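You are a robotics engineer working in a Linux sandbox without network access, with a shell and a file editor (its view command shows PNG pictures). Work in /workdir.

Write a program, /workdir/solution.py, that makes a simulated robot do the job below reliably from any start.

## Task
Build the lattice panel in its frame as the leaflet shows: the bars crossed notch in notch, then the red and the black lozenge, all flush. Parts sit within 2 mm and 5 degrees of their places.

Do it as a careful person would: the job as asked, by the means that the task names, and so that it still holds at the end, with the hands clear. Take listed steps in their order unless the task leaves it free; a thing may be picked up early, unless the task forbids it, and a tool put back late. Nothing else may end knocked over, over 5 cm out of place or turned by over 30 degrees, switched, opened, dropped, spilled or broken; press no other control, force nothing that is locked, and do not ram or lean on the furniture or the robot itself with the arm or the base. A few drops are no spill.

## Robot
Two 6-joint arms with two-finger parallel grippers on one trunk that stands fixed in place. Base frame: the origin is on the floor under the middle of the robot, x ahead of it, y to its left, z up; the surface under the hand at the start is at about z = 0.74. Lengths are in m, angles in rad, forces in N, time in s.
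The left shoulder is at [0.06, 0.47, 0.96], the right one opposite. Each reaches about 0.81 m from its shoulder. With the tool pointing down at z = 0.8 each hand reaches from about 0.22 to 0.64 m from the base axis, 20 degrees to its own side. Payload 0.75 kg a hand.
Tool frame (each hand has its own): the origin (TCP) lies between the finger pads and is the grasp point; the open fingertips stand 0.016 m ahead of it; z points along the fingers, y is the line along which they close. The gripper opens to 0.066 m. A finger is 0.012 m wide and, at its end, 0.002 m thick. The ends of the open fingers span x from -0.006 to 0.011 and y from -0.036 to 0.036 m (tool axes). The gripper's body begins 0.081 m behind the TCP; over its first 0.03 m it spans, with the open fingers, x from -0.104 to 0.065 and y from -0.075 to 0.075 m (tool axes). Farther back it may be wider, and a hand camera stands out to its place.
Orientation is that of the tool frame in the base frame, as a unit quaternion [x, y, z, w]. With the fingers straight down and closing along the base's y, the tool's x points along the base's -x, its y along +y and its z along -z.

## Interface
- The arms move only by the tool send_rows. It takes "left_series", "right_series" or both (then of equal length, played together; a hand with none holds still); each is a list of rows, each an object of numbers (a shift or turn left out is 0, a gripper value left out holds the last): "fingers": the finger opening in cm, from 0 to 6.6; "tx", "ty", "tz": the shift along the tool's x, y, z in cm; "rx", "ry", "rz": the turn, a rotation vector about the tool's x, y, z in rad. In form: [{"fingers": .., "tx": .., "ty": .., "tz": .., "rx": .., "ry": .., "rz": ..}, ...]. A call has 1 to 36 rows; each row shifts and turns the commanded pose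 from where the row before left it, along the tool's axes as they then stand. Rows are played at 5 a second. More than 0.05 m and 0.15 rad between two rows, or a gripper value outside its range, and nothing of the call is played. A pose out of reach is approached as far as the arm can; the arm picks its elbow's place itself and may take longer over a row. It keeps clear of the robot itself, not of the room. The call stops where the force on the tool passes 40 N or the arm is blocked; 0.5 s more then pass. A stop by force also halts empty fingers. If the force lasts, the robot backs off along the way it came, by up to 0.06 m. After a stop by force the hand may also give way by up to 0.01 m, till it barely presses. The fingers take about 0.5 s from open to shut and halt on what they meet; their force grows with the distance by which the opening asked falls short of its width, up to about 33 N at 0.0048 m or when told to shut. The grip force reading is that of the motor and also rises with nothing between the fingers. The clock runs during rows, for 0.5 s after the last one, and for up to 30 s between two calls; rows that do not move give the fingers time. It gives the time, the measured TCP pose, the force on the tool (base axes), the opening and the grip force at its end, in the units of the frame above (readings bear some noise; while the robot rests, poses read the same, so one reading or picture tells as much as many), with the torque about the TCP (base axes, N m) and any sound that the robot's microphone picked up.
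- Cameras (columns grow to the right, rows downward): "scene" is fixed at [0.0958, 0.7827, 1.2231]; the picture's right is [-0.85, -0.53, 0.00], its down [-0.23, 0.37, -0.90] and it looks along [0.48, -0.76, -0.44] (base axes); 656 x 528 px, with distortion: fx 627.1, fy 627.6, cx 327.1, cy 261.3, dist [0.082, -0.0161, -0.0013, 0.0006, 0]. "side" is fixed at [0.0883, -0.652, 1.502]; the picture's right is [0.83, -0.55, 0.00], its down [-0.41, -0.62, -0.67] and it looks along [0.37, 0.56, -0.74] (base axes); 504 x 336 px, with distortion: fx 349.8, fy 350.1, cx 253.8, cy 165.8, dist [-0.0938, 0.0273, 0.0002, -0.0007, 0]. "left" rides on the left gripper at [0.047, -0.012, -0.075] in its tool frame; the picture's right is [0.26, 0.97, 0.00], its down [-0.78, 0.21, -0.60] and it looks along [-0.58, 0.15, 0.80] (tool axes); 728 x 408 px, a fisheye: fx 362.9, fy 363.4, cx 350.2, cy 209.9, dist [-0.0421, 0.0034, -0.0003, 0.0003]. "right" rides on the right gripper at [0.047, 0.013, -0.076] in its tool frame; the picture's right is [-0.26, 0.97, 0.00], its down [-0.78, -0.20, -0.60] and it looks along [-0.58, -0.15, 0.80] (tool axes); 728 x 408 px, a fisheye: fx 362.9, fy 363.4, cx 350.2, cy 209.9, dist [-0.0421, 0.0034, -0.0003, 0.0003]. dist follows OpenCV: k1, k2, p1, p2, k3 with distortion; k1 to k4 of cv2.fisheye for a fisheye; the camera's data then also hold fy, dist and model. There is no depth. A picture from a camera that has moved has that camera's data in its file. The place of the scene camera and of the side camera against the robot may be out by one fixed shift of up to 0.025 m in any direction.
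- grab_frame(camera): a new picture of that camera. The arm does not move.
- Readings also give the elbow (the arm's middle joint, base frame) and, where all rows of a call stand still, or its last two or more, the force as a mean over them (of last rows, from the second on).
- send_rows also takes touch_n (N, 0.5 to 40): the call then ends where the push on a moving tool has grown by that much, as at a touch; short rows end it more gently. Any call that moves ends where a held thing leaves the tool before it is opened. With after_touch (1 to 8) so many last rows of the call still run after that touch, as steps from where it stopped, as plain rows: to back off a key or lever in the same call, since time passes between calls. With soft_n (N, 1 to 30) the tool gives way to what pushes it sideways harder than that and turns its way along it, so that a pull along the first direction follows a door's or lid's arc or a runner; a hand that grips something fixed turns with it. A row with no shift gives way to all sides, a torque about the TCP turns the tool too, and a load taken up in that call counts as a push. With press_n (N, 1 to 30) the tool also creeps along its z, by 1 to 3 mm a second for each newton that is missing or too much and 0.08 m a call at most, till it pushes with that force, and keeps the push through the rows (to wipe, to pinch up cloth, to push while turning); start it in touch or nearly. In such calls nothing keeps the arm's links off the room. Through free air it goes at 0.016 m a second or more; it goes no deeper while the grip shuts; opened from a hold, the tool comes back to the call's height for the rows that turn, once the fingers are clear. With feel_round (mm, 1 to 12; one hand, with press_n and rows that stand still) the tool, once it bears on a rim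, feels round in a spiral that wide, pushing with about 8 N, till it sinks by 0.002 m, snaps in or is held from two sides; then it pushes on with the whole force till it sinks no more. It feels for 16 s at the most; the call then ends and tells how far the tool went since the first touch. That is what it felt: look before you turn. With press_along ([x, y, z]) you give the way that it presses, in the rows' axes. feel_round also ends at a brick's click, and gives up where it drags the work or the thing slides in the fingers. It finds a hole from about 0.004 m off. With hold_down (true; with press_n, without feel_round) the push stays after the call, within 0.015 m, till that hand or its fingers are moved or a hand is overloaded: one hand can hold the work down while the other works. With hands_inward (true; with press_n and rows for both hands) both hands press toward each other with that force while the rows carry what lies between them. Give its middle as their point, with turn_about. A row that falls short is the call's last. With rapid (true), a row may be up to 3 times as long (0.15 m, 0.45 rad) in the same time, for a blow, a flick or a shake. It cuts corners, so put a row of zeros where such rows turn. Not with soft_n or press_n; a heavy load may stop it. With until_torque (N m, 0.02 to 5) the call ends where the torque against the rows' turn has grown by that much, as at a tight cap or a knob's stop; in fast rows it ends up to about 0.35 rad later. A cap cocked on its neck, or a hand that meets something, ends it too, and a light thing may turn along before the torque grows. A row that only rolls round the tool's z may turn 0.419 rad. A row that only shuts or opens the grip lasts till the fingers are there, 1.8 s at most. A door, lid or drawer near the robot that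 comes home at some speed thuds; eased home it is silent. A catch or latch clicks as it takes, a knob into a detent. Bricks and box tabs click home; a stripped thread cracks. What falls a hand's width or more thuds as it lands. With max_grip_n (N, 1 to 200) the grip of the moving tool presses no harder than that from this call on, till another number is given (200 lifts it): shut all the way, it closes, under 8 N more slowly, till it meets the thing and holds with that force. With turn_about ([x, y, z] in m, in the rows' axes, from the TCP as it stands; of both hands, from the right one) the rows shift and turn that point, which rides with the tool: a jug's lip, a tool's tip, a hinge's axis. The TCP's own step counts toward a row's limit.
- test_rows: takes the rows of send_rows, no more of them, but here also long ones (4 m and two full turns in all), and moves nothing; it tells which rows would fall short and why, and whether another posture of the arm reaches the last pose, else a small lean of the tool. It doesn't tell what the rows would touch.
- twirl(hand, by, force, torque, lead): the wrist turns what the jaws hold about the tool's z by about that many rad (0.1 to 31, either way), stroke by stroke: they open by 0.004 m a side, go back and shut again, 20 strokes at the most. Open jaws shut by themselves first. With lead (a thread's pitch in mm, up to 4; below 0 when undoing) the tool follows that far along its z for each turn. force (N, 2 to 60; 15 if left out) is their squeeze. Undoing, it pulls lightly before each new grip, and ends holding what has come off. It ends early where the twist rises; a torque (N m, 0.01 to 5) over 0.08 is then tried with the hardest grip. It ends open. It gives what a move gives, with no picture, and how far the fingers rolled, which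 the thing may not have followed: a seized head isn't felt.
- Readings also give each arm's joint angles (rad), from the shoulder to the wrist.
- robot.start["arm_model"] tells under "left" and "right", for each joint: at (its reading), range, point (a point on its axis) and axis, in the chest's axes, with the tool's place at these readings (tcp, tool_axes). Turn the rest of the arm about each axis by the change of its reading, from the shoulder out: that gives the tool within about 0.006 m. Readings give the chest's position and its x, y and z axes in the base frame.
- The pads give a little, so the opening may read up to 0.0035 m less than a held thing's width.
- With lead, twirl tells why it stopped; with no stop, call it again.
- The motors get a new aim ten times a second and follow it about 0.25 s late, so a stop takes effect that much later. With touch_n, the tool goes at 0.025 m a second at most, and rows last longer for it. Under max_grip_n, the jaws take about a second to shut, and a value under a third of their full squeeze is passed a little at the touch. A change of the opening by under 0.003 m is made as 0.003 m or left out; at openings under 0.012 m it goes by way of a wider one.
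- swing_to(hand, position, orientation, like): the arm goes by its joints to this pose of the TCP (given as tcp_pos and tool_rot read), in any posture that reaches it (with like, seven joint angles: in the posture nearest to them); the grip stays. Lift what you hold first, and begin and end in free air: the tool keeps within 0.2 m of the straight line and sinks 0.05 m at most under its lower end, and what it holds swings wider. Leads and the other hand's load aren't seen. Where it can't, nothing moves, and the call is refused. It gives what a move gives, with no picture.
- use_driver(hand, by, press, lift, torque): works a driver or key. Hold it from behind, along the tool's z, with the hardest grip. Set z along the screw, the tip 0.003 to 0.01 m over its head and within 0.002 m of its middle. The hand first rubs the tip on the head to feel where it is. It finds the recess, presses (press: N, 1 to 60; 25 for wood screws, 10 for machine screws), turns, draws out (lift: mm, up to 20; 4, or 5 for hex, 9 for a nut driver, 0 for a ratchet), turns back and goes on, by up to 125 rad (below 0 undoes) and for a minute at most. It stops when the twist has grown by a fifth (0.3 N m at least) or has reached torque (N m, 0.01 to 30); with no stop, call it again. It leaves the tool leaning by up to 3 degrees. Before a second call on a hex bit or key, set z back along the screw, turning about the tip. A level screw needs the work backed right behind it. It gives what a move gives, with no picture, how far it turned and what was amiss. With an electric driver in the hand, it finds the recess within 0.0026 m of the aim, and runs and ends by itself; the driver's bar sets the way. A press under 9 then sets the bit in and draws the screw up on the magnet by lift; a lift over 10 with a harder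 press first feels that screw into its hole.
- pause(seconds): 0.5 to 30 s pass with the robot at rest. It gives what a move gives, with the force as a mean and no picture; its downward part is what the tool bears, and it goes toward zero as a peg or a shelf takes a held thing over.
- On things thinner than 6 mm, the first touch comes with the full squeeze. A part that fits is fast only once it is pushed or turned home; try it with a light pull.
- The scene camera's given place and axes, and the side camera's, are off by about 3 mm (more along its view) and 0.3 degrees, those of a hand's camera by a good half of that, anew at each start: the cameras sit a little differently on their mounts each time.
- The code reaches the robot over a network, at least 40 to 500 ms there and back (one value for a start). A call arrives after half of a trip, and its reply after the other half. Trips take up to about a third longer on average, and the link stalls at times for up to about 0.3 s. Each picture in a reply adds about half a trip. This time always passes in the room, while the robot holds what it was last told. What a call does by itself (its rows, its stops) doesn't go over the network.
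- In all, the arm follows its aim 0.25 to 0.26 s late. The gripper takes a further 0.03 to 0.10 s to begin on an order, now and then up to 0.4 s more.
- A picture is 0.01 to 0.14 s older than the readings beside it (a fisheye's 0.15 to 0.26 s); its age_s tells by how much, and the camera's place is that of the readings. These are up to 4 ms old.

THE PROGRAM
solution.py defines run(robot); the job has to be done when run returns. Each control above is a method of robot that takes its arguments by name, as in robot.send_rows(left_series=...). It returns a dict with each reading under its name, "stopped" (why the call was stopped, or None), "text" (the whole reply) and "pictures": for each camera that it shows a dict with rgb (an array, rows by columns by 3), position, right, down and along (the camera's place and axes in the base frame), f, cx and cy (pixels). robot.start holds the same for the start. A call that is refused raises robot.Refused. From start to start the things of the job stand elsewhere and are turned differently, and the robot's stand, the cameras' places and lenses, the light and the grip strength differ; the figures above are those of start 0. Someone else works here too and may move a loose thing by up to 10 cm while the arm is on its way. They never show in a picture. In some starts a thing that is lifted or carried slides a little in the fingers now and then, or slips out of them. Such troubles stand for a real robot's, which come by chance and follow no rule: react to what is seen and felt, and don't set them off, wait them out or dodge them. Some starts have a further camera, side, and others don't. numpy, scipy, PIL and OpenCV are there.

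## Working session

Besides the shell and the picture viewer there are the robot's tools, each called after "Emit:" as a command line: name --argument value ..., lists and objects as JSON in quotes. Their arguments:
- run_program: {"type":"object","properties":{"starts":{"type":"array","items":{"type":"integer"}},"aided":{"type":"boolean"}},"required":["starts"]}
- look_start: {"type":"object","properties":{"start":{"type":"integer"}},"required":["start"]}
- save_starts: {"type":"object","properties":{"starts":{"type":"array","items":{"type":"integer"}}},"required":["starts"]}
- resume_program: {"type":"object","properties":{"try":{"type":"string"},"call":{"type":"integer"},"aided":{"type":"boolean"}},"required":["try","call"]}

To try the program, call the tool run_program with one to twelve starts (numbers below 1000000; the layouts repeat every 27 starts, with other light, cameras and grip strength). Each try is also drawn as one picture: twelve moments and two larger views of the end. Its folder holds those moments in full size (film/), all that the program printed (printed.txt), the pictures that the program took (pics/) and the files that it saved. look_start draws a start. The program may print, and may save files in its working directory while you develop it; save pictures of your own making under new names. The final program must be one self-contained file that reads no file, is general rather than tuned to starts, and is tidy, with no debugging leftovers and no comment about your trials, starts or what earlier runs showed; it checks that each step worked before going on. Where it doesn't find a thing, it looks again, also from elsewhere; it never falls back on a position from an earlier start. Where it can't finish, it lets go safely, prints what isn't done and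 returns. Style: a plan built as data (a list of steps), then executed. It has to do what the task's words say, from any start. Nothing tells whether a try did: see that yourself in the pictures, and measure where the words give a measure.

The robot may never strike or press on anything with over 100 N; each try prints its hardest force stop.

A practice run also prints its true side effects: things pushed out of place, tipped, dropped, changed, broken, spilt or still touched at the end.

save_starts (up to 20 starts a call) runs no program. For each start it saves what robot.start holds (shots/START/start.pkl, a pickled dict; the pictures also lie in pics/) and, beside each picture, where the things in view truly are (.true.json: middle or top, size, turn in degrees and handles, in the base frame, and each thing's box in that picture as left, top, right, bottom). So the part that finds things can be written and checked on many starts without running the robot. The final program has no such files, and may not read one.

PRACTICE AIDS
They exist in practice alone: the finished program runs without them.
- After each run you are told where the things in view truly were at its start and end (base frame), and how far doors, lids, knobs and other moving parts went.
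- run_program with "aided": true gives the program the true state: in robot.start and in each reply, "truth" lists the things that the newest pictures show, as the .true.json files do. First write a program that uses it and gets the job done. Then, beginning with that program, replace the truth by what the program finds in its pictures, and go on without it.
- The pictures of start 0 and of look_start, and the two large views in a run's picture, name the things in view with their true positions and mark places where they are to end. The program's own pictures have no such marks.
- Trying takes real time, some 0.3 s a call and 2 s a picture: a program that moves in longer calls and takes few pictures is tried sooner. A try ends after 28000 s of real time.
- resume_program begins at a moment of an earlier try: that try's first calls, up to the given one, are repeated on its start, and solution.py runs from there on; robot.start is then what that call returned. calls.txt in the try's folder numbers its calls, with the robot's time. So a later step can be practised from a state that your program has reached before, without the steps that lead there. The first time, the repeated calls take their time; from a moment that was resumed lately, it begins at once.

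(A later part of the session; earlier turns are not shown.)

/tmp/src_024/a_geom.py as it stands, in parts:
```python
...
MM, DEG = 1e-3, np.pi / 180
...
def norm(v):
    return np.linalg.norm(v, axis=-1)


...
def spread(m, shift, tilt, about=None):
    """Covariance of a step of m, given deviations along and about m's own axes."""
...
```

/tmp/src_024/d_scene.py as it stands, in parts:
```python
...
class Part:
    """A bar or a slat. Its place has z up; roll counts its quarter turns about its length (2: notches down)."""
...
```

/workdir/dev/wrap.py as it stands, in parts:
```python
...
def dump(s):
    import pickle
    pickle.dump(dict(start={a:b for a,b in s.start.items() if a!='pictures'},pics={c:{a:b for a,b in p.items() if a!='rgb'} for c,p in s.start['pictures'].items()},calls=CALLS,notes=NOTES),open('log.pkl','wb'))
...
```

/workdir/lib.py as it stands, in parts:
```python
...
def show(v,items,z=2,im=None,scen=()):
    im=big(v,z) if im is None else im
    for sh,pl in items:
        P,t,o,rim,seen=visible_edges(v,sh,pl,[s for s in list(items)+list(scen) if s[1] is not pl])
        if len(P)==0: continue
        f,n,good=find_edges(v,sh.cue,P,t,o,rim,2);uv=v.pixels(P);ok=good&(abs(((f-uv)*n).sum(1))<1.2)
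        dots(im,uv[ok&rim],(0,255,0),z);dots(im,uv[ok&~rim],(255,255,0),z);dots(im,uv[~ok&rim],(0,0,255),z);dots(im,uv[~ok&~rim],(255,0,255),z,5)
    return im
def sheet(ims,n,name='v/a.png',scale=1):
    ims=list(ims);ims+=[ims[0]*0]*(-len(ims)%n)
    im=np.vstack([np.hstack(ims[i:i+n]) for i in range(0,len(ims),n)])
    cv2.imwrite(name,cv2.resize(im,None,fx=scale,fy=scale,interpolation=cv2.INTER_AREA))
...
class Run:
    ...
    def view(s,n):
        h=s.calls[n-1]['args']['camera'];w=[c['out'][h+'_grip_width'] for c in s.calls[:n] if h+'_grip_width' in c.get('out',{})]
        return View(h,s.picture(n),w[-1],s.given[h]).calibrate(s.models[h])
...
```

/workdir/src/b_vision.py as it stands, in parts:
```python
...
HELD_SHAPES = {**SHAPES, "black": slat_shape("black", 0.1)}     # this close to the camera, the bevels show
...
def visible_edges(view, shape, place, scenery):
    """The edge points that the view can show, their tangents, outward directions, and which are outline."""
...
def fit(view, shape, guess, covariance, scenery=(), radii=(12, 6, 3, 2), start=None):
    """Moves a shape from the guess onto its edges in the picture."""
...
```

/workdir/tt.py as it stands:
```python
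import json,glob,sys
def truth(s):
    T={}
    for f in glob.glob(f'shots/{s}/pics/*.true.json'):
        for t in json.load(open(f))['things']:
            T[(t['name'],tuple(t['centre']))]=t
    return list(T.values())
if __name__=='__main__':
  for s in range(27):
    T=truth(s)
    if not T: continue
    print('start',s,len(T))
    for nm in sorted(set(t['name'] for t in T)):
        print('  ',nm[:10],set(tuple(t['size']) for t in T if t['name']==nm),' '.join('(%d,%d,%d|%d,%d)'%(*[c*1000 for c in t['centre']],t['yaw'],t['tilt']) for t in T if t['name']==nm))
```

```bash
cd /workdir && cat > dev/q1.py <<'E'
from lib import *
R=Run('027_start97')
for n in (255,309,315,316,317,318,319,320):
    c=R.calls[n-1]
    t=c.get('out',{}).get('truth')
    if t: print(n,c['name'],[(np.round(np.array(x['centre'])*1000,1),x['yaw'],x['tilt']) for x in t if 'red' in x['name'] and x['centre'][1]<-0.3])
k=[k for k in R.notes if k['tag']=='held' and k['call']==315][0]
print(k['guess'][:3,3]*1000,k['pose'][:3,3]*1000,k['roll']);print(k['guess'][:3,:3]);print(k['pose'][:3,:3])
v=R.view(315)
p=Part('red',k['guess'],k['roll'])
ims=[show(v,[(HELD_SHAPES['red'],q)],3)[200:800,700:1400] for q in (p.pose,k['pose'])]
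sheet(ims,2)
for q in (p.pose,k['pose']):
    f=fit(v,HELD_SHAPES['red'],q,spread(q,(1,.4,1),(.8,1,.3)),radii=(3,3,3,2));print(vars(f) if hasattr(f,'__dict__') else f)
E
./r dev/q1.py; sed -n 1,330p src/b_vision.py
```

```text
255 grab_frame [(array([ 324., -426.,  743.]), 65.0, 90), (array([ 623., -327.,  749.]), 62.0, 0), (array([ 444., -434.,  749.]), -179.0, 0)]
309 grab_frame [(array([ 325., -427.,  743.]), 65.0, 90), (array([ 623., -327.,  749.]), 62.0, 0), (array([ 444., -434.,  749.]), -179.0, 0)]
315 grab_frame [(array([ 327., -426.,  805.]), 66.0, 90), (array([ 623., -327.,  749.]), 62.0, 0), (array([ 444., -434.,  749.]), -179.0, 0)]
316 send_rows [(array([ 327., -426.,  805.]), 66.0, 90), (array([ 623., -327.,  749.]), 62.0, 0), (array([ 444., -434.,  749.]), -179.0, 0)]
317 swing_to [(array([ 327., -426.,  806.]), 66.0, 91), (array([ 623., -327.,  749.]), 62.0, 0), (array([ 444., -434.,  749.]), -179.0, 0)]
318 send_rows [(array([ 326., -425.,  851.]), 66.0, 91), (array([ 623., -327.,  749.]), 62.0, 0), (array([ 444., -434.,  749.]), -179.0, 0)]
319 swing_to [(array([ 323., -425.,  857.]), 66.0, 90), (array([ 623., -327.,  749.]), 62.0, 0), (array([ 444., -434.,  749.]), -179.0, 0)]
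320 send_rows [(array([ 258., -422., 1037.]), 0.0, 90), (array([ 623., -327.,  749.]), 62.0, 0), (array([ 444., -434.,  749.]), -179.0, 0)]
[ 331.76 -421.37  805.77] [ 331.22 -422.78  797.31] 1
[[ 0.42 -0.91 -0.03]
 [ 0.91  0.42 -0.03]
 [ 0.04 -0.01  1.  ]]
[[ 0.38  0.16  0.91]
 [ 0.83  0.37 -0.42]
 [-0.41  0.91  0.01]]
{'pose': array([[ 0.4 , -0.03,  0.92,  0.33],
       [ 0.92, -0.03, -0.4 , -0.42],
       [ 0.04,  1.  ,  0.01,  0.81],
       [ 0.  ,  0.  ,  0.  ,  1.  ]]), 'information': array([[ 82211329.74, -37432720.67,  33660366.86,     74562.87,    -21800.16,   -204819.66],
       [-37432720.67,  17054867.28, -15308101.46,    -33369.26,      9731.08,     92662.25],
       [ 33660366.86, -15308101.46,  13814560.58,     31484.7 ,     -9257.3 ,    -84293.95],
       [    74562.87,    -33369.26,     31484.7 ,      1249.62,      -403.87,     -3435.32],
       [   -21800.16,      9731.08,     -9257.3 ,      -403.87,       130.65,      1107.24],
       [  -204819.66,     92662.25,    -84293.95,     -3435.32,      1107.24,      9661.15]]), 'seen': np.float64(0.782051282051282), 'support': np.float64(0.5081967213114754)}
{'pose': array([[ 0.38,  0.16,  0.91,  0.33],
       [ 0.83,  0.37, -0.42, -0.42],
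       [-0.41,  0.91,  0.01,  0.8 ],
       [ 0.  ,  0.  ,  0.  ,  1.  ]]), 'information': array([[ 7327764.83, 16535513.65, 21326997.03,  -732163.04,   356536.52,   -24797.  ],
       [16535513.65, 37313400.61, 48128922.04, -1652304.56,   804621.14,   -55963.49],
       [21326997.03, 48128922.04, 62205284.48, -2136431.32,  1040718.56,   -72458.1 ],
       [ -732163.04, -1652304.56, -2136431.32,    73666.21,   -35315.48,     2052.12],
       [  356536.52,   804621.14,  1040718.56,   -35315.48,    18274.27,    -2039.16],
       [  -24797.  ,   -55963.49,   -72458.1 ,     2052.12,    -2039.16,      886.25]]), 'seen': np.float64(0.6), 'support': np.float64(0.9166666666666666)}

# ---------------------------------------------------------------- models of the things

def box(x0, x1, y0, y1, z0, z1):
    return np.array([(x0, y0), (x1, y0), (x1, y1), (x0, y1)]) * MM, z0 * MM, z1 * MM


def all_round(prisms):
    return [(outline @ turn(Z * k * np.pi / 2)[:2, :2].T, z0, z1) for outline, z0, z1 in prisms for k in range(4)]


def planes_of(prism):
    """Eight rows (normal, offset) that bound a prism."""
    outline, z0, z1 = prism
    sides = unit(np.cross(np.c_[np.roll(outline, -1, 0) - outline, np.zeros(len(outline))], Z))
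    rows = [np.r_[n, n[:2] @ p] for n, p in zip(sides, outline)] + [np.r_[Z, z1], np.r_[-Z, -z0]]
    return np.array(rows + rows[-1:] * (8 - len(rows)))


class Shape:
    """Points along the edges of a union of prisms, and the coarse blocks that hide things behind it."""

    def __init__(self, cue, size, prisms, blocks, step, cross_weight=1.0):
        self.cue, self.size = cue, np.array(size) * MM
        self.cross_weight = cross_weight    # how much edges across its length count
        self.blocks = np.array([planes_of(b) for b in blocks])
        rows = []
        for prism in prisms:
            outline, z0, z1 = prism
            sides = planes_of(prism)[:len(outline), :3]
            for k, (a, b) in enumerate(zip(outline, np.roll(outline, -1, 0))):
                rows += self.sample(np.r_[a, z1], np.r_[b, z1], Z, sides[k], step)
                rows += self.sample(np.r_[a, z0], np.r_[b, z0], -Z, sides[k], step)
                rows += self.sample(np.r_[a, z0], np.r_[a, z1], sides[k - 1], sides[k], step)
        rows = np.array(rows)
        solids = np.array([planes_of(p) for p in prisms])
        for a, b in ((1, -1), (-1, 1)):
            beside = rows[:, 0] + 1e-4 * (a * rows[:, 2] + b * rows[:, 3])
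            rows = rows[~(solids[..., :3] @ beside.T < solids[..., 3:]).all(1).any(0)]
        self.edges = rows

    @staticmethod
    def sample(a, b, face, other_face, step):
        count = max(2, int(norm(b - a) / (step * MM)))
        return [(a + (b - a) * t, unit(b - a), face, other_face) for t in (np.arange(count) + 0.5) / count]


def bar_shape():
    cuts = [-119.5, -62.3, -53.7, -4.3, 4.3, 53.7, 62.3, 119.5]
    prisms = [box(-119.5, 119.5, -4, 4, -10, 0)] + [box(a, b, -4, 4, 0, 10) for a, b in zip(cuts[::2], cuts[1::2])]
    return Shape("bar", (239, 8, 20), prisms, [box(-119.5, 119.5, -4, 4, -10, 10)], 2.5, 4.0)


def slat_shape(cue, bevel):
    """The bevelled edges mirror the room, so a slat looks a little slimmer than it is."""
    tip, side, top = 34.5 - bevel, 3.5 - bevel, 9.5 - bevel
    prism = np.array([(-tip, 0), (-31, -side), (31, -side), (tip, 0), (31, side), (-31, side)]) * MM, -top * MM, top * MM
    return Shape(cue, (69, 7, 19), [prism], [prism], 1.3, 0.7)


def frame_shape():
    cuts = [-112, -62.6, -53.4, -4.6, 4.6, 53.4, 62.6, 120]
    rail = [box(120, 132, -120, 132, -20, 0)] + [box(112, 120, a, b, -20, 0) for a, b in zip(cuts[::2], cuts[1::2])]
    return Shape("frame", (264, 264, 20), all_round(rail), all_round([box(112, 132, -132, 132, -20, 0)]), 3.5)


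def finger_outline(opening):
    """Edge points of both fingers in the tool frame, as rows of a Shape's edges."""
    a, b, c, d, e = np.array([(8.24, 0.08, 15.67), (-1.42, -0.06, 15.32), (-21.43, 5.58, -40),
                              (8.24, 1.86, 15.67), (15.48, 17.3, -20)]) * MM
    rows = np.array(Shape.sample(a, b, Z, Z, 1) + Shape.sample(b, b + 0.6 * (c - b), -X, -X, 1.5)
                    + Shape.sample(d, d + 0.8 * (e - d), Y, Y, 1.5))
    rows[:, 0, 1] += opening / 2
    return np.concatenate([rows, rows * (1, -1, 1)])


SHAPES = {"frame": frame_shape(), "bar": bar_shape(), "red": slat_shape("red", 0.1), "black": slat_shape("black", 0.4)}
HELD_SHAPES = {**SHAPES, "black": slat_shape("black", 0.1)}     # this close to the camera, the bevels show
FINGER_HULLS = [
    np.array([(8.3, 0, 15.7), (8.3, 1.8, 15.7), (-1.5, 0, 15.4), (-1.5, 1.8, 15.4), (-28, 7.4, -58), (-28, 28, -58),
              (19.5, 26, -39.5), (18.3, 6, -39.5), (18, 28, -60), (19, 8, -60)]) * MM,
    np.array([(17 + 11.5 * np.cos(a), y, -52 + 11.5 * np.sin(a)) for a in np.arange(0, 6.2, 0.62) for y in (7, 29)]
             + list(itertools.product((-25, 20), (7, 29), (-60, -85)))) * MM]


# ---------------------------------------------------------------- pictures

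def ramp(value, zero, one):
    return np.clip((value - zero) / (one - zero), 0, 1)


def lookup(image, pixels):
    flat = pixels.reshape(len(pixels), -1, 2).astype(np.float32)
    values = cv2.remap(image, flat[..., 0], flat[..., 1], cv2.INTER_LINEAR, borderMode=cv2.BORDER_CONSTANT)
    return values.reshape(pixels.shape[:-1] + image.shape[2:]).astype(np.float32)


def camera_pose(picture):
    u, _, vt = np.linalg.svd(np.array([picture["right"], picture["down"], picture["along"]]).T)
    return pose(picture["position"], u @ vt)


class View:
    """A hand camera's picture, with the joint angles and the finger opening that go with it."""

    def __init__(self, hand, picture, opening, given_mount):
        self.hand, self.rgb, self.opening = hand, picture["rgb"], opening
        self.focal = np.array([picture["f"], picture["fy"]])
        self.centre = np.array([picture["cx"], picture["cy"]])
        self.distortion = np.r_[picture["dist"][::-1], 1]
        self.camera = camera_pose(picture)
        self.q = joints(hand, self.camera @ inverse(given_mount))
        self.tool = self.clear = self.cast = self.maps = None

    def calibrate(self, model):
        self.tool = model.tool(self.q)
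        self.camera = self.tool @ model.mount
        self.cast, self.maps = model.cast, {}
        self.clear = np.zeros(self.rgb.shape[:2], np.uint8)
        cv2.circle(self.clear, tuple(self.centre.astype(int).tolist()), 372, 1, -1)
        for hull, side in itertools.product(FINGER_HULLS, (1, -1)):
            points = (hull + Y * self.opening / 2) * (1, side, 1)
            points = np.concatenate([(points[:, None] * t + points * (1 - t)).reshape(-1, 3) for t in (0.25, 0.5)])
            cv2.fillConvexPoly(self.clear, cv2.convexHull(self.pixels(carry(self.tool, points)).astype(np.int32)), 0)
        self.clear = cv2.erode(self.clear, np.ones((7, 7), np.uint8), borderValue=0)
        return self

    @property
    def eye(self):
        return self.camera[:3, 3]

    def pixels(self, points):
        local = (points - self.eye) @ self.camera[:3, :3]
        radius = np.hypot(local[..., 0], local[..., 1]) + 1e-12
        angle = np.minimum(np.arctan2(radius, local[..., 2]), 1.6)
        scale = angle * np.polyval(self.distortion, angle ** 2) / radius
        return local[..., :2] * scale[..., None] * self.focal + self.centre

    def colours(self):
        """Log brightness and the red-green and green-blue log ratios, without the camera's cast."""
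        logs = np.log(cv2.GaussianBlur(self.rgb.astype(np.float32), (0, 0), 0.9) + 8) - self.cast.astype(np.float32)
        return logs.max(2), logs[..., 0] - logs[..., 1], logs[..., 1] - logs[..., 2]

    def cue(self, name):
        """How much each pixel looks like the named material, from 0 to 255."""
        if not self.maps:
            light, rg, gb = self.colours()
            lit = ramp(light, np.log(32), np.log(52))
            likeness = {
                "frame": ramp(rg + gb, 0.1, 0.25) * ramp(rg, 0.9, 0.7),
                "wood": ramp(rg + gb, -0.05, 0.03),
                "table": ramp(rg + gb, 0, -0.3) * lit,
                "red": ramp(rg, 0.45, 0.8),
                "bar": ramp(rg + gb, -0.15, -0.03) * ramp(rg, 0.25, 0.12) * ramp(light, np.log(70), np.log(150)),
                "black": ramp(light, np.log(115), np.log(70)) * ramp(rg + gb, -0.32, -0.17) * ramp(rg, 0.45, 0.25),
                "finger": ramp(light, np.log(150), np.log(40))}
            self.maps = {material: (255 * layer).astype(np.uint8) for material, layer in likeness.items()}
        return self.maps[name]

    def likeness(self, name, pixels):
        return lookup(self.cue(name), pixels) / 255

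    def smoothed(self, name, width):
        """The picture with its shadows lifted and a fourth layer for the named material, blurred for edges this wide."""
        material = self.clear * (76 + 0.7 * self.cue("wood" if name in ("bar", "frame") else name).astype(np.float32))
        layers = np.dstack([15.9 * np.sqrt(self.rgb, dtype=np.float32), material])
        return cv2.GaussianBlur(layers, (0, 0), 0.5 * width).round().astype(np.uint8)


def hidden(eye, points, scenery):
    """Which points lie behind the blocks of the (shape, pose) pairs."""
    out = np.zeros(len(points), bool)
    for shape, place in scenery:
        back = inverse(place)
        start, end = carry(back, points), carry(back, eye)
        normals, offsets = shape.blocks[..., :3], shape.blocks[..., 3:] - 0.05 * MM
        room, rate = offsets - normals @ start.T, normals @ (end - start).T + 1e-12
        reach = room / rate
        out |= (np.where(rate < 0, reach, 0).max(1).clip(0) < np.where(rate > 0, reach, 1).min(1)).any(0)
    return out


# ---------------------------------------------------------------- fitting models to pictures

@dataclass
class Fit:
    pose: np.ndarray
    information: np.ndarray = field(default_factory=lambda: np.zeros((6, 6)))
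    seen: float = 0.0       # the share of the outline that is in view
    support: float = 0.0    # the share of that which lies on an edge of the right colour


def visible_edges(view, shape, place, scenery):
    """The edge points that the view can show, their tangents, outward directions, and which are outline."""
    points = carry(place, shape.edges[:, 0])
    tangent, face, other_face = (shape.edges[:, k] @ place[:3, :3].T for k in (1, 2, 3))
    sight = unit(view.eye - points)
    facing = np.array([(sight * face).sum(1), (sight * other_face).sum(1)])
    outward = unit(np.cross(tangent, sight))
    outward *= np.sign((outward * (face + other_face)).sum(1))[:, None]
    keep = (facing.max(0) > 0) & (np.abs((tangent * sight).sum(1)) < 0.97)
    keep[keep] = ~hidden(view.eye, points[keep], [(shape, place)])
    rim = keep & (facing.min(0) <= 0)
    rim[rim] = ~hidden(view.eye, (points + 0.4 * MM * outward - 0.04 * sight)[rim], [(shape, place)])
    if shape.cue in ("red", "black"):   # lacquer mirrors the room where it is seen at a slant
        rim &= ~((facing > 0) & (facing < 0.25)).any(0)
    whole = max(rim.sum(), 1)
    keep &= rim | (np.abs(facing).min(0) > 0.07)
    keep &= lookup(view.clear, view.pixels(points)) > 0.5
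    keep[keep] = ~hidden(view.eye, points[keep], scenery)
    return points[keep], tangent[keep], outward[keep], rim[keep], (rim & keep).sum() / whole


def edge_normals(view, points, tangent, outward):
    """Where edge points lie in the picture, and the directions there that lead outward across their edges."""
    at = view.pixels(points)
    normal = unit(view.pixels(points + 1e-4 * tangent) - at)[:, ::-1] * (-1, 1)
    return at, normal * np.sign(((view.pixels(points + 1e-4 * outward) - at) * normal).sum(1))[:, None]


def find_edges(view, cue, points, tangent, outward, rim, radius):
    """Searches across each edge point; gives the pixels found, the normals there and which are good."""
    at, normal = edge_normals(view, points, tangent, outward)
    along = normal[:, ::-1] * (-1, 1)
    offsets = np.arange(-radius - 3, radius + 3.1, 0.5)
    line = at[:, None] + normal[:, None] * offsets[:, None]
    material = view.likeness("wood" if cue in ("bar", "frame") and radius <= 3 else cue, line)
    rows = np.arange(len(at))
    if radius > 3:
        drop = cv2.filter2D(material, -1, np.r_[np.ones(6), 0, -np.ones(6)][None] / 6)[:, 6:-6]
        best = (drop - 0.25 * np.abs(offsets[6:-6]) / radius).argmax(1)
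        return line[rows, best + 6], normal, rim & (drop[rows, best] > 0.3)
    colour = np.mean([lookup(view.rgb, line + k * along[:, None]) for k in (-1, 0, 1)], 0)
    contrast = norm(np.roll(colour, -2, 1) - np.roll(colour, 2, 1))
    best = contrast[:, 6:-6].argmax(1) + 6
    before, peak, after = (contrast[rows, best + k] for k in (-1, 0, 1))
    shift = offsets[best] + 0.25 * np.clip((before - after) / (before - 2 * peak + after - 1e-6), -2, 2)
    least = np.minimum(14, 5 + 0.06 * norm(colour[rows, best]))
    good = (peak > least) & (peak >= before) & (peak >= after) & (material[rows, best - 5] > 0.3)
    return at + normal * shift[:, None], normal, good


def refine(view, place, guess, covariance, points, found, normal, scale):
    """Robust Gauss-Newton steps that bring the points onto the edges found for them."""
    local, prior = carry(inverse(place), points), np.linalg.inv(covariance)
    for k in range(5):
        points = carry(place, local)
        at = view.pixels(points)
        miss = ((at - found) * normal).sum(1)
        slope = np.stack([((view.pixels(points + 1e-5 * axis) - at) * normal).sum(1) for axis in (X, Y, Z)], 1) / 1e-5
        jacobian = np.c_[slope, np.cross(points - place[:3, 3], slope)]
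        sigma = max(0.6, scale / (1.5 + k))
        weight = 0.25 / (sigma * (1 + (miss / sigma) ** 2)) ** 2
        information = jacobian.T * weight @ jacobian
        place = nudged(place, -np.linalg.solve(information + prior, jacobian.T @ (weight * miss) + prior @ gap(place, guess)))
    return place, information, miss


def fit(view, shape, guess, covariance, scenery=(), radii=(12, 6, 3, 2), start=None):
    """Moves a shape from the guess onto its edges in the picture."""
    place = guess if start is None else start
    for radius in radii:
        points, tangent, outward, rim, seen = visible_edges(view, shape, place, scenery)
        if rim.sum() < 12:
            return Fit(guess)
        found, normal, good = find_edges(view, shape.cue, points, tangent, outward, rim, radius)
        place, information, miss = refine(view, place, guess, covariance, points[good], found[good], normal[good], radius)
    near = np.abs(miss) < np.maximum(1.2, 0.55 * MM * view.focal[0] / norm(points[good] - view.eye))
    return Fit(place, information, seen, (rim[good] & near).sum() / rim.sum())


def edge_evidence(view, cue, width, inside, outside, rim):
    """How well the pixels just inside and outside each edge point bear out an edge of that material, from 0 to 1."""
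    inside, outside = (lookup(view.smoothed(cue, width), pixels) for pixels in (inside, outside))
    contrast = np.square(inside - outside) @ np.float32((1, 1, 1, 0))
    return contrast / (contrast + 500) * np.maximum(inside[..., 3], outside[..., 3] * ~rim) / 255


def edge_scores(views, shape, place, steps, scenery, width):
    """How well the views show the shape's edges, from 0 to 1, after each of these small steps from the place."""
    total, count = np.zeros(len(steps)), 8
    for view in views:
        points, tangent, outward, rim, _ = visible_edges(view, shape, place, scenery)
        if len(points):
            at, normal = edge_normals(view, points, tangent, outward)
            slope = np.stack([view.pixels(points + 1e-4 * axis) - at for axis in (X, Y, Z)], 2) / 1e-4
            jacobian = np.dstack([slope, np.cross((points - place[:3, 3])[:, None], slope)]).astype(np.float32)
            at = at.astype(np.float32) + np.tensordot(steps.astype(np.float32), jacobian, (1, 2))
            across = (width * normal).astype(np.float32)
            weight = np.where(np.abs(tangent @ place[:3, 0]) < 0.5, shape.cross_weight, 1.0)
            total += edge_evidence(view, shape.cue, width, at - across, at + across, rim) @ weight
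            count += weight.sum()
    return total / count


def overlook(view, scenery):
    """Makes the view blind to the edges of the known things."""
    for shape, place in scenery:
        points, tangent = visible_edges(view, shape, place, scenery)[:2]
        ends = view.pixels(points[:, None] + tangent[:, None] * [[-2 * MM], [2 * MM]])
        cv2.polylines(view.clear, list(ends.round().astype(np.int32)), False, 0, 3)


def rough_scores(view, shape, places):
    """How well the view shows the shape's edges at each of many places that are turned much alike."""
    typical = pose(places[:, :3, 3].mean(0), places[places[:, 2, :].dot(places[:, 2, :].mean(0)).argmax(), :3, :3])
    points, _, outward, rim, _ = visible_edges(view, shape, typical, ())
    if not len(points):
        return 0
    some = slice(None, None, 1 + len(points) // 60)
    inside, outside = (view.pixels(carry(places, carry(inverse(typical), (points + side * MM * outward)[some]))) for side in (-1.8, 1.8))
    weight = lookup(view.clear, (inside + outside) / 2) * (0.4 + 0.6 * view.likeness(shape.cue, inside))
    return (weight * edge_evidence(view, shape.cue, 3, inside, outside, rim[some])).mean(1)


DRAWS = np.r_[np.zeros((1, 6)), np.random.default_rng(0).normal(size=(900, 6))]


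def search(views, shape, guess, covariance, scenery=(), widths=(4, 2.5, 2.5, 1.5, 1.5)):
    """The pose near the guess that the views bear out best, and its score."""
    place, doubt, prior = guess, covariance, np.linalg.inv(covariance)
    for width in widths:
        steps = DRAWS @ np.linalg.cholesky(doubt).T
        away = steps + gap(place, guess)
        scores = edge_scores(views, shape, place, steps, scenery, width) - 0.004 * (away @ prior * away).sum(1)
        best = steps[np.argsort(-scores)[:25]]
        place, doubt = nudged(place, best[0]), 1.5 * (best - best[0]).T @ (best - best[0]) / 25 + 0.03 * doubt
    return place, edge_scores(views, shape, place, DRAWS[:1], scenery, 1.5)[0]
```

View /workdir/v/a.png

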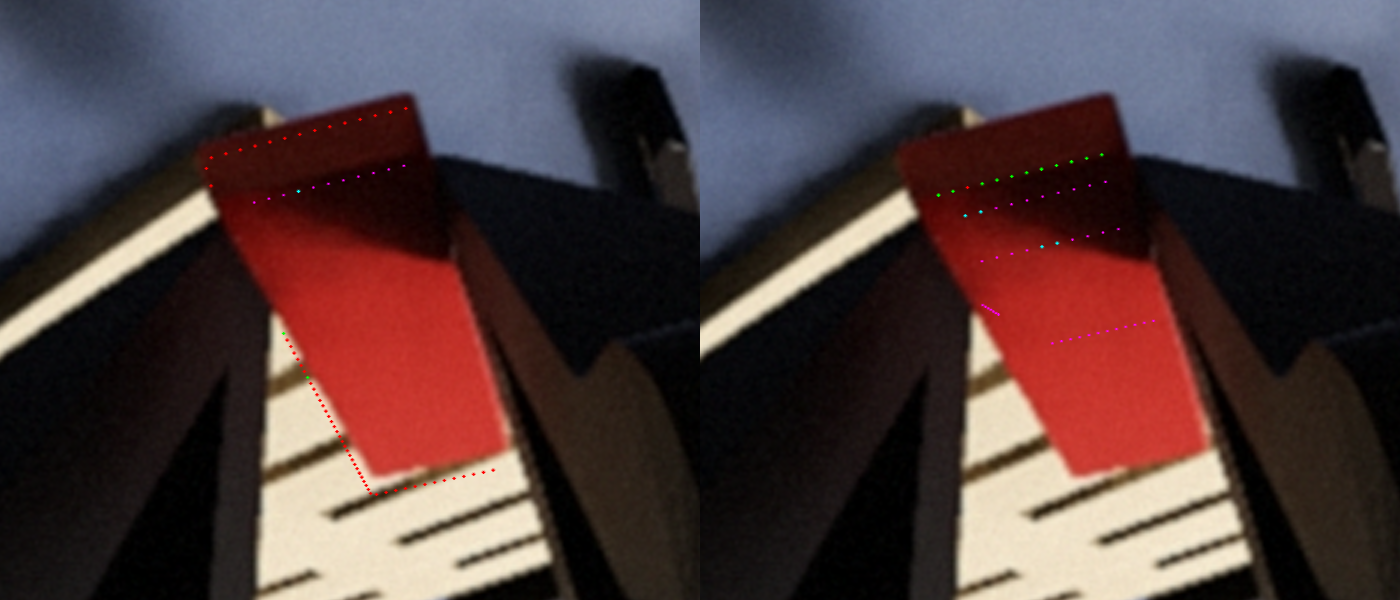

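```bash
cd /workdir && cat dev/o6.py; cat src/d_scene.py; cat dev/ed.py
```

```text
from o5 import *
class A: pass
rec=[];sight_held.__globals__['note']=lambda t,**k:rec.append(k)
out={}
for c in C:
    v=c['view'];a=A();a.held=Part(c['kind'],inverse(v.tool)@c['guess'],c['roll']);sight_held(a,v);k=rec[-1];v.maps={}
    out.setdefault((c['run'],c['hold'],c['kind'][:2]+str(c['roll'])),[]).append((c['call'],k['tries'][0]*100,k['support']*100,k['step'][0]/MM,k['step'][2]/MM,k['step'][4]/DEG))
for key,L in out.items():
    if any(l[2]<56 or max(map(abs,l[3:]))>2.5 for l in L): print(key[0],key[2],' '.join('%d:%.0f>%.0f(%.0f,%.0f|%.0f)'%l for l in L))


# ---------------------------------------------------------------- parts, slots and obstacles

HALF_TURNS = np.array([np.eye(4), spin(Z, np.pi)])
FIXTURE_TOP, SLOT_FLOOR = TABLE + 10 * MM, TABLE + 6 * MM
LEAFLET_SLOPE = 65 * DEG
SHOWS_TABLE, PLAINLY_TABLE = 0.4, 0.66


@dataclass(eq=False)
class Part:
    """A bar or a slat. Its place has z up; roll counts its quarter turns about its length (2: notches down)."""
    kind: str
    place: np.ndarray
    roll: int = 0
    traced: bool = False    # it went astray, and close looks from several sides have found it

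    def __post_init__(self):
        self.roll %= 4 if self.kind == "bar" else 2

    @property
    def shape(self):
        return SHAPES[self.kind]

    @property
    def pose(self):
        return self.place @ spin(X, self.roll * np.pi / 2)

    @pose.setter
    def pose(self, value):
        self.place = value @ spin(X, -self.roll * np.pi / 2)

    @property
    def flat(self):
        return self.roll % 2 == 1

    @property
    def size(self):
        return self.shape.size[[0, 2, 1] if self.flat else [0, 1, 2]]

    @property
    def outline(self):
        """Points along its four long edges, in the axes of its place."""
        return np.array(list(itertools.product(np.linspace(-1, 1, 9), (-1, 1), (-1, 1)))) * self.size / 2

    def at(self, place):
        return Part(self.kind, place, self.roll)

    def moved(self, by):
        return self.at(by @ self.place)

    def turned(self):
        """The same part, with its place's x the other way."""
        return Part(self.kind, self.place @ HALF_TURNS[1], -self.roll)

    def lies_like(self, other):
        ends = carry(inverse(other.place) @ self.place, np.outer((-0.5, 0.5), X * self.size[0]))
        return (self.kind, self.roll) == (other.kind, other.roll) and np.abs(np.abs(ends) - X * self.size[0] / 2).max() < 3 * MM


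def slat_slots(kind, cells):
    return [Part(kind, level(x * PITCH / 2, y * PITCH / 2, -10.5 * MM, -45 * DEG * np.sign(x * y))) for x, y in cells]


SLOTS = ([Part("bar", level(k * PITCH, 0, -10 * MM, 90 * DEG)) for k in (1, 0, -1)]
         + [Part("bar", level(0, k * PITCH, -10 * MM, 0), 2) for k in (-1, 0, 1)]
         + slat_slots("red", [(1, 1), (-1, -1), (1, -1), (-1, 1)])
         + slat_slots("black", [(3, 1), (1, 3), (-1, -3), (-3, -1), (3, -1), (1, -3), (-1, 3), (-3, 1)]))


def blocks_of(things):
    """The blocks of (shape, pose) pairs, as planes in the base frame."""
    out = [np.zeros((0, 8, 4))]
    for shape, place in things:
        normals = shape.blocks[..., :3] @ place[:3, :3].T
        out.append(np.dstack([normals, shape.blocks[..., 3] + normals @ place[:3, 3]]))
    return np.concatenate(out)


@functools.lru_cache
def frame_with(bars):
    """The shape of the frame with bars in these slots."""
    shape = copy.copy(SHAPES["frame"])
    edges = [slot.shape.edges[::2] @ slot.pose[:3, :3].T + np.outer((1, 0, 0, 0), slot.pose[:3, 3]) for slot in bars]
    shape.edges = np.concatenate([shape.edges] + edges)
    shape.blocks = np.concatenate([shape.blocks, blocks_of([(slot.shape, slot.pose) for slot in bars])])
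    return shape


def distance_to(blocks, points):
    """How far each point lies outside the nearest block; negative inside one."""
    out = np.full(points.shape[:-1], np.inf)
    for planes in blocks:
        out = np.minimum(out, (points @ planes[:, :3].T - planes[:, 3]).max(-1))
    return out


def upright_block(points, top):
    """The smallest box round these points of the table."""
    corners = cv2.boxPoints(cv2.minAreaRect((points / MM).astype(np.float32))).astype(float) * MM
    return planes_of((corners[cv2.convexHull(corners.astype(np.float32), returnPoints=False)[:, 0]], TABLE - 1, top))


def leaflet_block(points):
    """A wedge round the leaflet, given its footprint: the face that leans back, and two flanks."""
    hull = cv2.convexHull((points / MM).astype(np.float32))
    corners = cv2.approxPolyDP(hull, 8, True)[:, 0].astype(float) * MM
    a, b = max(zip(corners, np.roll(corners, -1, 0)), key=lambda e: min(e[0][1] - e[1][1], 0.25) * 10 - e[0][0] - e[1][0])
    facing = unit(np.cross(np.r_[b - a, 0], Z))
    normals = [facing * np.sin(LEAFLET_SLOPE) + Z * np.cos(LEAFLET_SLOPE), turn(-Z * 60 * DEG) @ facing, turn(Z * 60 * DEG) @ facing]
    return np.array([np.r_[n, n @ np.r_[p, TABLE]] for n, p in zip(normals, (a, a, b))])


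def areas(ground, mask):
    """The connected stretches of a map as sets of points, largest first, without threads and slivers."""
    count, labels = cv2.connectedComponents(cv2.morphologyEx(mask.astype(np.uint8), cv2.MORPH_OPEN, np.ones((5, 5), np.uint8)))
    found = sorted((ground.points[labels == k] for k in range(1, count)), key=len, reverse=True)
    return [area for area in found if min(cv2.minAreaRect(area.astype(np.float32))[1]) > 22 * MM]


def stands_on_fixture(ground, bare, place, length):
    """Whether something covers the table on both sides of a part, as the rack and the board do."""
    along = np.arange(-length / 2, length / 2, CELL)[:, None] * X
    sides = [lookup(bare, ground.cells(carry(place, along + side * 17 * MM * Y))) for side in (1, -1)]
    return (np.maximum(*sides) < SHOWS_TABLE).sum() * CELL > min(0.4 * length, 30 * MM)


def find_fixtures(ground, bare, table, things):
    """Blocks for what covers the table besides the known things: the low fixtures, and the leaflet."""
    points = ground.at_height(TABLE + 5 * MM)
    unexplained = (distance_to(table, points) < -15 * MM) & (distance_to(things, points) > 6 * MM)
    far = areas(ground, unexplained & (bare < PLAINLY_TABLE) & (points[..., 0] > 0.6))
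    leaflet = [leaflet_block(area) for area in far if area[:, 0].max() > 0.88 and np.ptp(area[:, 1]) > 0.3][:1]
    low = areas(ground, unexplained & (bare < SHOWS_TABLE) & (distance_to(leaflet, points) > 10 * MM))
    return np.reshape([upright_block(area, FIXTURE_TOP) for area in low], (-1, 8, 4)), np.reshape(leaflet, (-1, 3, 4))


def showing(views, part, count):
    """The nearest views that show most of a part."""
    views = [v for v in views if lookup(v.clear, v.pixels(carry(part.place, part.outline * 0.8))).mean() > 0.6]
    return sorted(views, key=lambda v: norm(v.eye - part.place[:3, 3]))[:count]


def level_guesses(kind, rough, floor):
    """The ways a part can lie level on this floor. Only one that stands on edge goes into a fixture's slot."""
    guesses = [Part(kind, rough, roll) for roll in range(4 if kind == "bar" else 2)]
    return [part.at(level(*rough[:2, 3], (FIXTURE_TOP if part.flat and floor == SLOT_FLOOR else floor) + part.size[2] / 2, yaw_of(rough)))
            for part in guesses]


def recognise(views, guesses, scenery=(), shift=(4, 3, 0.5), tilt=(0.3, 0.2)):
    """The score and the part that the views bear out best, near one of the guesses; each of them has another roll."""
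    options = {}
    for guess in guesses:
        part = guess.at(guess.place)
        doubt = spread(part.place, shift, (*tilt, 1 if part.kind == "bar" else 3))
        part.pose, score = search(views, part.shape, part.pose, doubt, scenery)
        options[part.roll] = score, part
    note("options", scores=[o[0] for o in options.values()])  # dbg
    on_fixture = lambda part: abs(part.place[2, 3] - part.size[2] / 2 - FIXTURE_TOP) < 2 * MM
    score, part = max(options.values(), key=lambda option: option[0] - option[1].flat * (0.1 if on_fixture(option[1]) else 0.03))
    if 0 in options and 2 in options and not part.flat:
        up, down = (notch_contrast(views, options[roll][1].pose) for roll in (0, 2))
        score, part = options[0 if up > 1.4 * down else 2]
    return score, part


def relief(ground, blocks, margin):
    """The height of the highest block within the margin of each spot."""
    heights = np.full(ground.points.shape[:2], TABLE, np.float32)
    for planes in blocks:
        top = planes[planes[:, 2].argmax()]
        near = distance_to([planes[np.abs(planes[:, 2]) < 0.7]], ground.at_height(PANEL)) < margin
        heights = np.maximum(heights, near * ((top[3] - ground.points @ top[:2]) / top[2]).astype(np.float32))
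    return heights


def resting_places(ground, heights, part, middles, yaw):
    """The places in which a part comes to rest on this relief, with its middle over these spots."""
    along = np.linspace(-0.5, 0.5, 1 + int(part.size[0] / (7 * MM)))
    places = np.repeat(spin(Z, yaw)[None], len(middles), 0)
    places[:, :2, 3] = middles
    under = lookup(heights, ground.cells(carry(places, np.outer(along, X * part.size[0]))))
    rises = np.arange(-30, 31, 2.5) * MM
    lowest = (under[:, None] - np.outer(rises, along)).max(2)
    best = (lowest + 0.01 * np.abs(rises)).argmin(1)
    places = places @ np.array([spin(Y, -np.arctan(rise / part.size[0])) for rise in rises])[best]
    places[:, 2, 3] = lowest[np.arange(len(best)), best] + part.size[2] / 2 / places[:, 2, 2]
    return places
def sub(f,a,b,c=1):
    f='/workdir/src/'+{'a':'a_geom','b':'b_vision','c':'c_arm','d':'d_scene','e':'e_bench','f':'f_routes','g':'g_skills','z':'z_main'}.get(f,f)+'.py'
    s=open(f).read();assert s.count(a)>=1,(f,a[:60]);assert c==0 or s.count(a)==1,('many',a[:60]);open(f,'w').write(s.replace(a,b))
def redef(f,name,text,indent=''):
    "replace a whole def (or class) by text"
    import re
    f='/workdir/src/'+{'a':'a_geom','b':'b_vision','c':'c_arm','d':'d_scene','e':'e_bench','f':'f_routes','g':'g_skills','z':'z_main'}.get(f,f)+'.py'
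    L=open(f).read().split('\n');i=[k for k,l in enumerate(L) if re.match(indent+r'(def|class) '+name+r'\b',l)];assert len(i)==1,(name,i);i=i[0]
    j=i+1
    while j<len(L) and (not L[j].strip() or L[j].startswith(indent+' ')): j+=1
    while not L[j-1].strip(): j-=1
    if text.strip(): L[i:j]=text.strip('\n').split('\n')
    else:
        while j<len(L) and not L[j].strip(): j+=1
        L[i:j]=[]
    open(f,'w').write('\n'.join(L))
```

```bash
cd /workdir && cat > dev/q3.py <<'E'
from lib import *
from multiprocessing import Pool
# rim counts of accepted held fits, against the truth where there is one
def one(d):
    R=Run(os.path.basename(d));out=[]
    for k in R.notes:
        if k['tag']=='held' and 'guess' in k:
            v=R.view(k['call']);p=Part(k['shape'],k['guess'],k['roll'])
            a=visible_edges(v,HELD_SHAPES[k['shape']],p.pose,());b=visible_edges(v,HELD_SHAPES[k['shape']],k['pose'],())
            t=[x for x in R.calls[k['call']-1]['out'].get('truth',[]) if norm(np.array(x['centre'])-k['pose'][:3,3])<.025]
            out.append((d[5:],k['call'],k['shape'],k['roll'],a[3].sum(),b[3].sum(),k['support'],k['step'][0]/MM,k['step'][2]/MM,k['step'][4]/DEG,b[4]))
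    return out
D=[d for d in sorted(glob.glob('runs/02[2-7]_start*')) if os.path.exists(d+'/log.pkl')]
with Pool(8) as P: rows=sum(P.map(one,D),[])
pickle.dump(rows,open('v/heldrows.pkl','wb'))
for kind in('bar','red','black'):
    for flat in(0,1):
        r=[x for x in rows if x[2]==kind and x[3]%2==flat]
        if r: print(kind,flat,len(r),'guess rim',np.percentile([x[4] for x in r],[0,1,5,25,50,95]),'fit rim',np.percentile([x[5] for x in r],[0,1,5,25,50,95]))
for x in rows:
    if x[5]<24 or x[5]<.55*x[4]: print(x[:6],np.array(x[6:]))
E
nproc; time ./r dev/q3.py 2>&1 | sed 's/np.int64//g' | tail -50
```

```text
2
bar 0 473 guess rim [37.  39.  41.6 49.  60.  77. ] fit rim [37.   39.72 42.   49.   60.   77.  ]
bar 1 7 guess rim [100.   100.06 100.3  107.   114.   130.9 ] fit rim [103.   103.24 104.2  111.   117.   130.8 ]
red 0 371 guess rim [19. 26. 30. 34. 36. 49.] fit rim [17.  24.7 30.  34.  36.  49. ]
red 1 26 guess rim [45.   45.   48.75 61.25 62.   64.75] fit rim [12.   20.25 45.25 62.   63.   65.  ]
black 0 654 guess rim [22. 27. 31. 34. 36. 49.] fit rim [21. 27. 31. 34. 36. 49.]
black 1 40 guess rim [33.   33.78 40.7  62.   63.   64.  ] fit rim [34.   34.39 40.7  62.   62.   63.05]
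('023_start23', 710, 'black', 0, (23), (21)) [1.   0.19 0.07 0.28 0.4 ]
('023_start23', 745, 'black', 0, (23), (22)) [ 1.   -0.04  0.2   0.12  0.42]
('024_start51', 205, 'red', 0, (46), (19)) [ 0.84 -0.14 -3.2   9.76  0.45]
('024_start51', 207, 'red', 0, (19), (19)) [ 0.95 -0.26  0.16  0.01  0.45]
('027_start103', 269, 'red', 0, (45), (17)) [ 0.88 -0.4  -4.25  9.89  0.39]
('027_start97', 315, 'red', 1, (61), (12)) [ 0.92 -1.83 -8.4  26.13  0.6 ]
real	0m12.080s
user	0m22.739s
sys	0m0.777s
```

```bash
cd /workdir && cat > dev/q4.py <<'E'
from lib import *
ims=[]
for run,n in(('024_start51',205),('027_start103',269),('027_start103',271)):
    R=Run(run);ks=[k for k in R.notes if k['tag']=='held' and k['call']>=n];k=ks[0];v=R.view(k['call']);p=Part(k['shape'],k['guess'],k['roll'])
    print(run,k['call'],k['support'],k['tries'],k['step'][:3]/MM,k['step'][3:]/DEG,[(x['centre'],x['yaw'],x['tilt']) for x in R.calls[k['call']-1]['out'].get('truth',[]) if norm(np.array(x['centre'])-k['pose'][:3,3])<.025],k['pose'][:3,3]*1000)
    ims+=[show(v,[(HELD_SHAPES[k['shape']],q)],2)[60:560,500:940] for q in (p.pose,k['pose'])]
sheet(ims,6,scale=.6)
E
./r dev/q4.py; ./r dev/h1.py '027_start103' -a | cut -c1-220 | sed -n 1,40p
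```

```text
024_start51 205 0.8421052631578947 [np.float64(0.35555555555555557), np.float64(0.3953488372093023), np.float64(0.30434782608695654), np.float64(0.6333333333333333), np.float64(0.2916666666666667), np.float64(0.6470588235294118), np.float64(0.23529411764705882), np.float64(0.4666666666666667), np.float64(0.20930232558139536), np.float64(0.4166666666666667), np.float64(0.05555555555555555), np.float64(0.08333333333333333), np.float64(0.10256410256410256), np.float64(0.2826086956521739), np.float64(0.3181818181818182), np.float64(0.22916666666666666), np.float64(0.4117647058823529), np.float64(0.24), np.float64(0.8421052631578947), np.float64(0.19230769230769232), np.float64(0.4117647058823529), np.float64(0.175), np.float64(0.14285714285714285), np.float64(0.13157894736842105), np.float64(0.07142857142857142), np.float64(0.1388888888888889), np.float64(0.22916666666666666), np.float64(0.2391304347826087), np.float64(0.1836734693877551), np.float64(0.30952380952380953), np.float64(0.16), np.float64(0.6190476190476191), np.float64(0.15384615384615385), np.float64(0.6842105263157895), np.float64(0.18421052631578946), np.float64(0.375), np.float64(0.1794871794871795), np.float64(0.3125), np.float64(0.16666666666666666), np.float64(0.13725490196078433), np.float64(0.1875), np.float64(0.17647058823529413), np.float64(0.19148936170212766), np.float64(0.17307692307692307), np.float64(0.3448275862068966), np.float64(0.12962962962962962), np.float64(0.4), np.float64(0.1794871794871795), np.float64(0.5555555555555556), np.float64(0.1794871794871795), np.float64(0.06666666666666667), np.float64(0.19444444444444445)] [-0.14 -0.23 -3.2 ] [0.03 9.76 0.02] [([0.661, -0.302, 0.807], -4.0, 0)] [ 660.29 -302.8   802.29]
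027_start103 269 0.8823529411764706 [np.float64(0.4222222222222222)] [-0.4  -0.39 -4.25] [0.23 9.89 0.09] [([0.309, -0.019, 0.811], -74.0, 0)] [314.41 -20.75 805.2 ]
027_start103 283 0.9117647058823529 [np.float64(0.9117647058823529)] [-0.29  0.13 -0.48] [-0.18  0.09 -0.09] [([0.308, -0.02, 0.809], -73.0, 0)] [314.29 -21.33 807.78]
027_start103 DRAG 
  56: Pl12/0 92 h100 I0 h93 26 13 5 -0 [62 -0.2 0.1] 
  74: Pl12/0 91 h100 I1 h95 25 17 5 -1 [64 0.1 -0.0] 
  92: Pl12/0 90 h100 I2 h93 26 12 5 -1 [67 0.3 -0.1] 
  110: Pl12/15 91 h98 I3 h96 25 13 12 s11 s5 -2 [70 0.2 0.3] 
  130: Pl12/15 90 h98 I4 h98 24 13 12 s7 3 s2 s2 [70 0.0 0.0] 
  151: Pl12/15 89 h100 I5 h94 25 13 6 -2 [69 0.1 -0.1] 
  170: Pl-1/0 76 h100 I6 h79 24 13 5 -0 [76 0.6 -0.2] 
  188: Pr-1/0 83 h86 D h86 Pl-1/0 79 h86 I7 h100 23 13 6 -0 [79 0.2 -0.3] 
  224: Pr1/0 79 h100 D h97 Pl-1/0 78 h87 I8 h90 24 13 6 1 [80 -0.3 -0.2] 
  259: Pr-6/35 76 h98 D h88(-0,-4|10) Pl1/0 78 h91 I9 h94 24 11 5 -0 [79 0.2 0.2] 
  294: Pl1/10 65 h97 I10 h88 24 11 2 -1 [75 0.7 0.4] 
  312: Pr-1/0 71 h92 D h100 Pl-1/0 72 h100 I11 h100 25 13 5 -0 [75 0.7 0.4] 
  347: Pr1/0 76 h94 D h94 Pl-1/0 75 h100 I12 h100 25 12 5 -1 [71 0.5 0.1] 
  382: Pr-1/10 58 h88 D h91 Pl-1/0 75 h100 I13 h100 24 12 4 -1 [68 0.5 0.1] 
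  417: Pr-1/0 80 h92 D h95 Pl-1/10 64 h91 I14 h91 24 13 6 -0 [76 0.5 0.5] 
  452: Pr-1/5 77 h97 D h100 Pl-1/0 65 h100 I15 h91 24 12 3 -1 [77 0.0 -0.0] 
  488: Pr-1/20 74 h85 D h94 Pl-1/0 72 h100 I16 h83 23 12 4 -1 [75 -0.4 0.3] 
  524: 81 SLIDE T75 Pr18/5 71 h94(2,0|1) h86 OFFERED h89 I17 h68 23 13 4 -1 [72 0.5 0.7] DRAG
```

View /workdir/v/a.png

```text
The path /workdir/v/a.png does not exist. Please provide a valid path.
```

```bash
cd /workdir && ./r dev/q4.py >/dev/null
```

```text
(no output)
```

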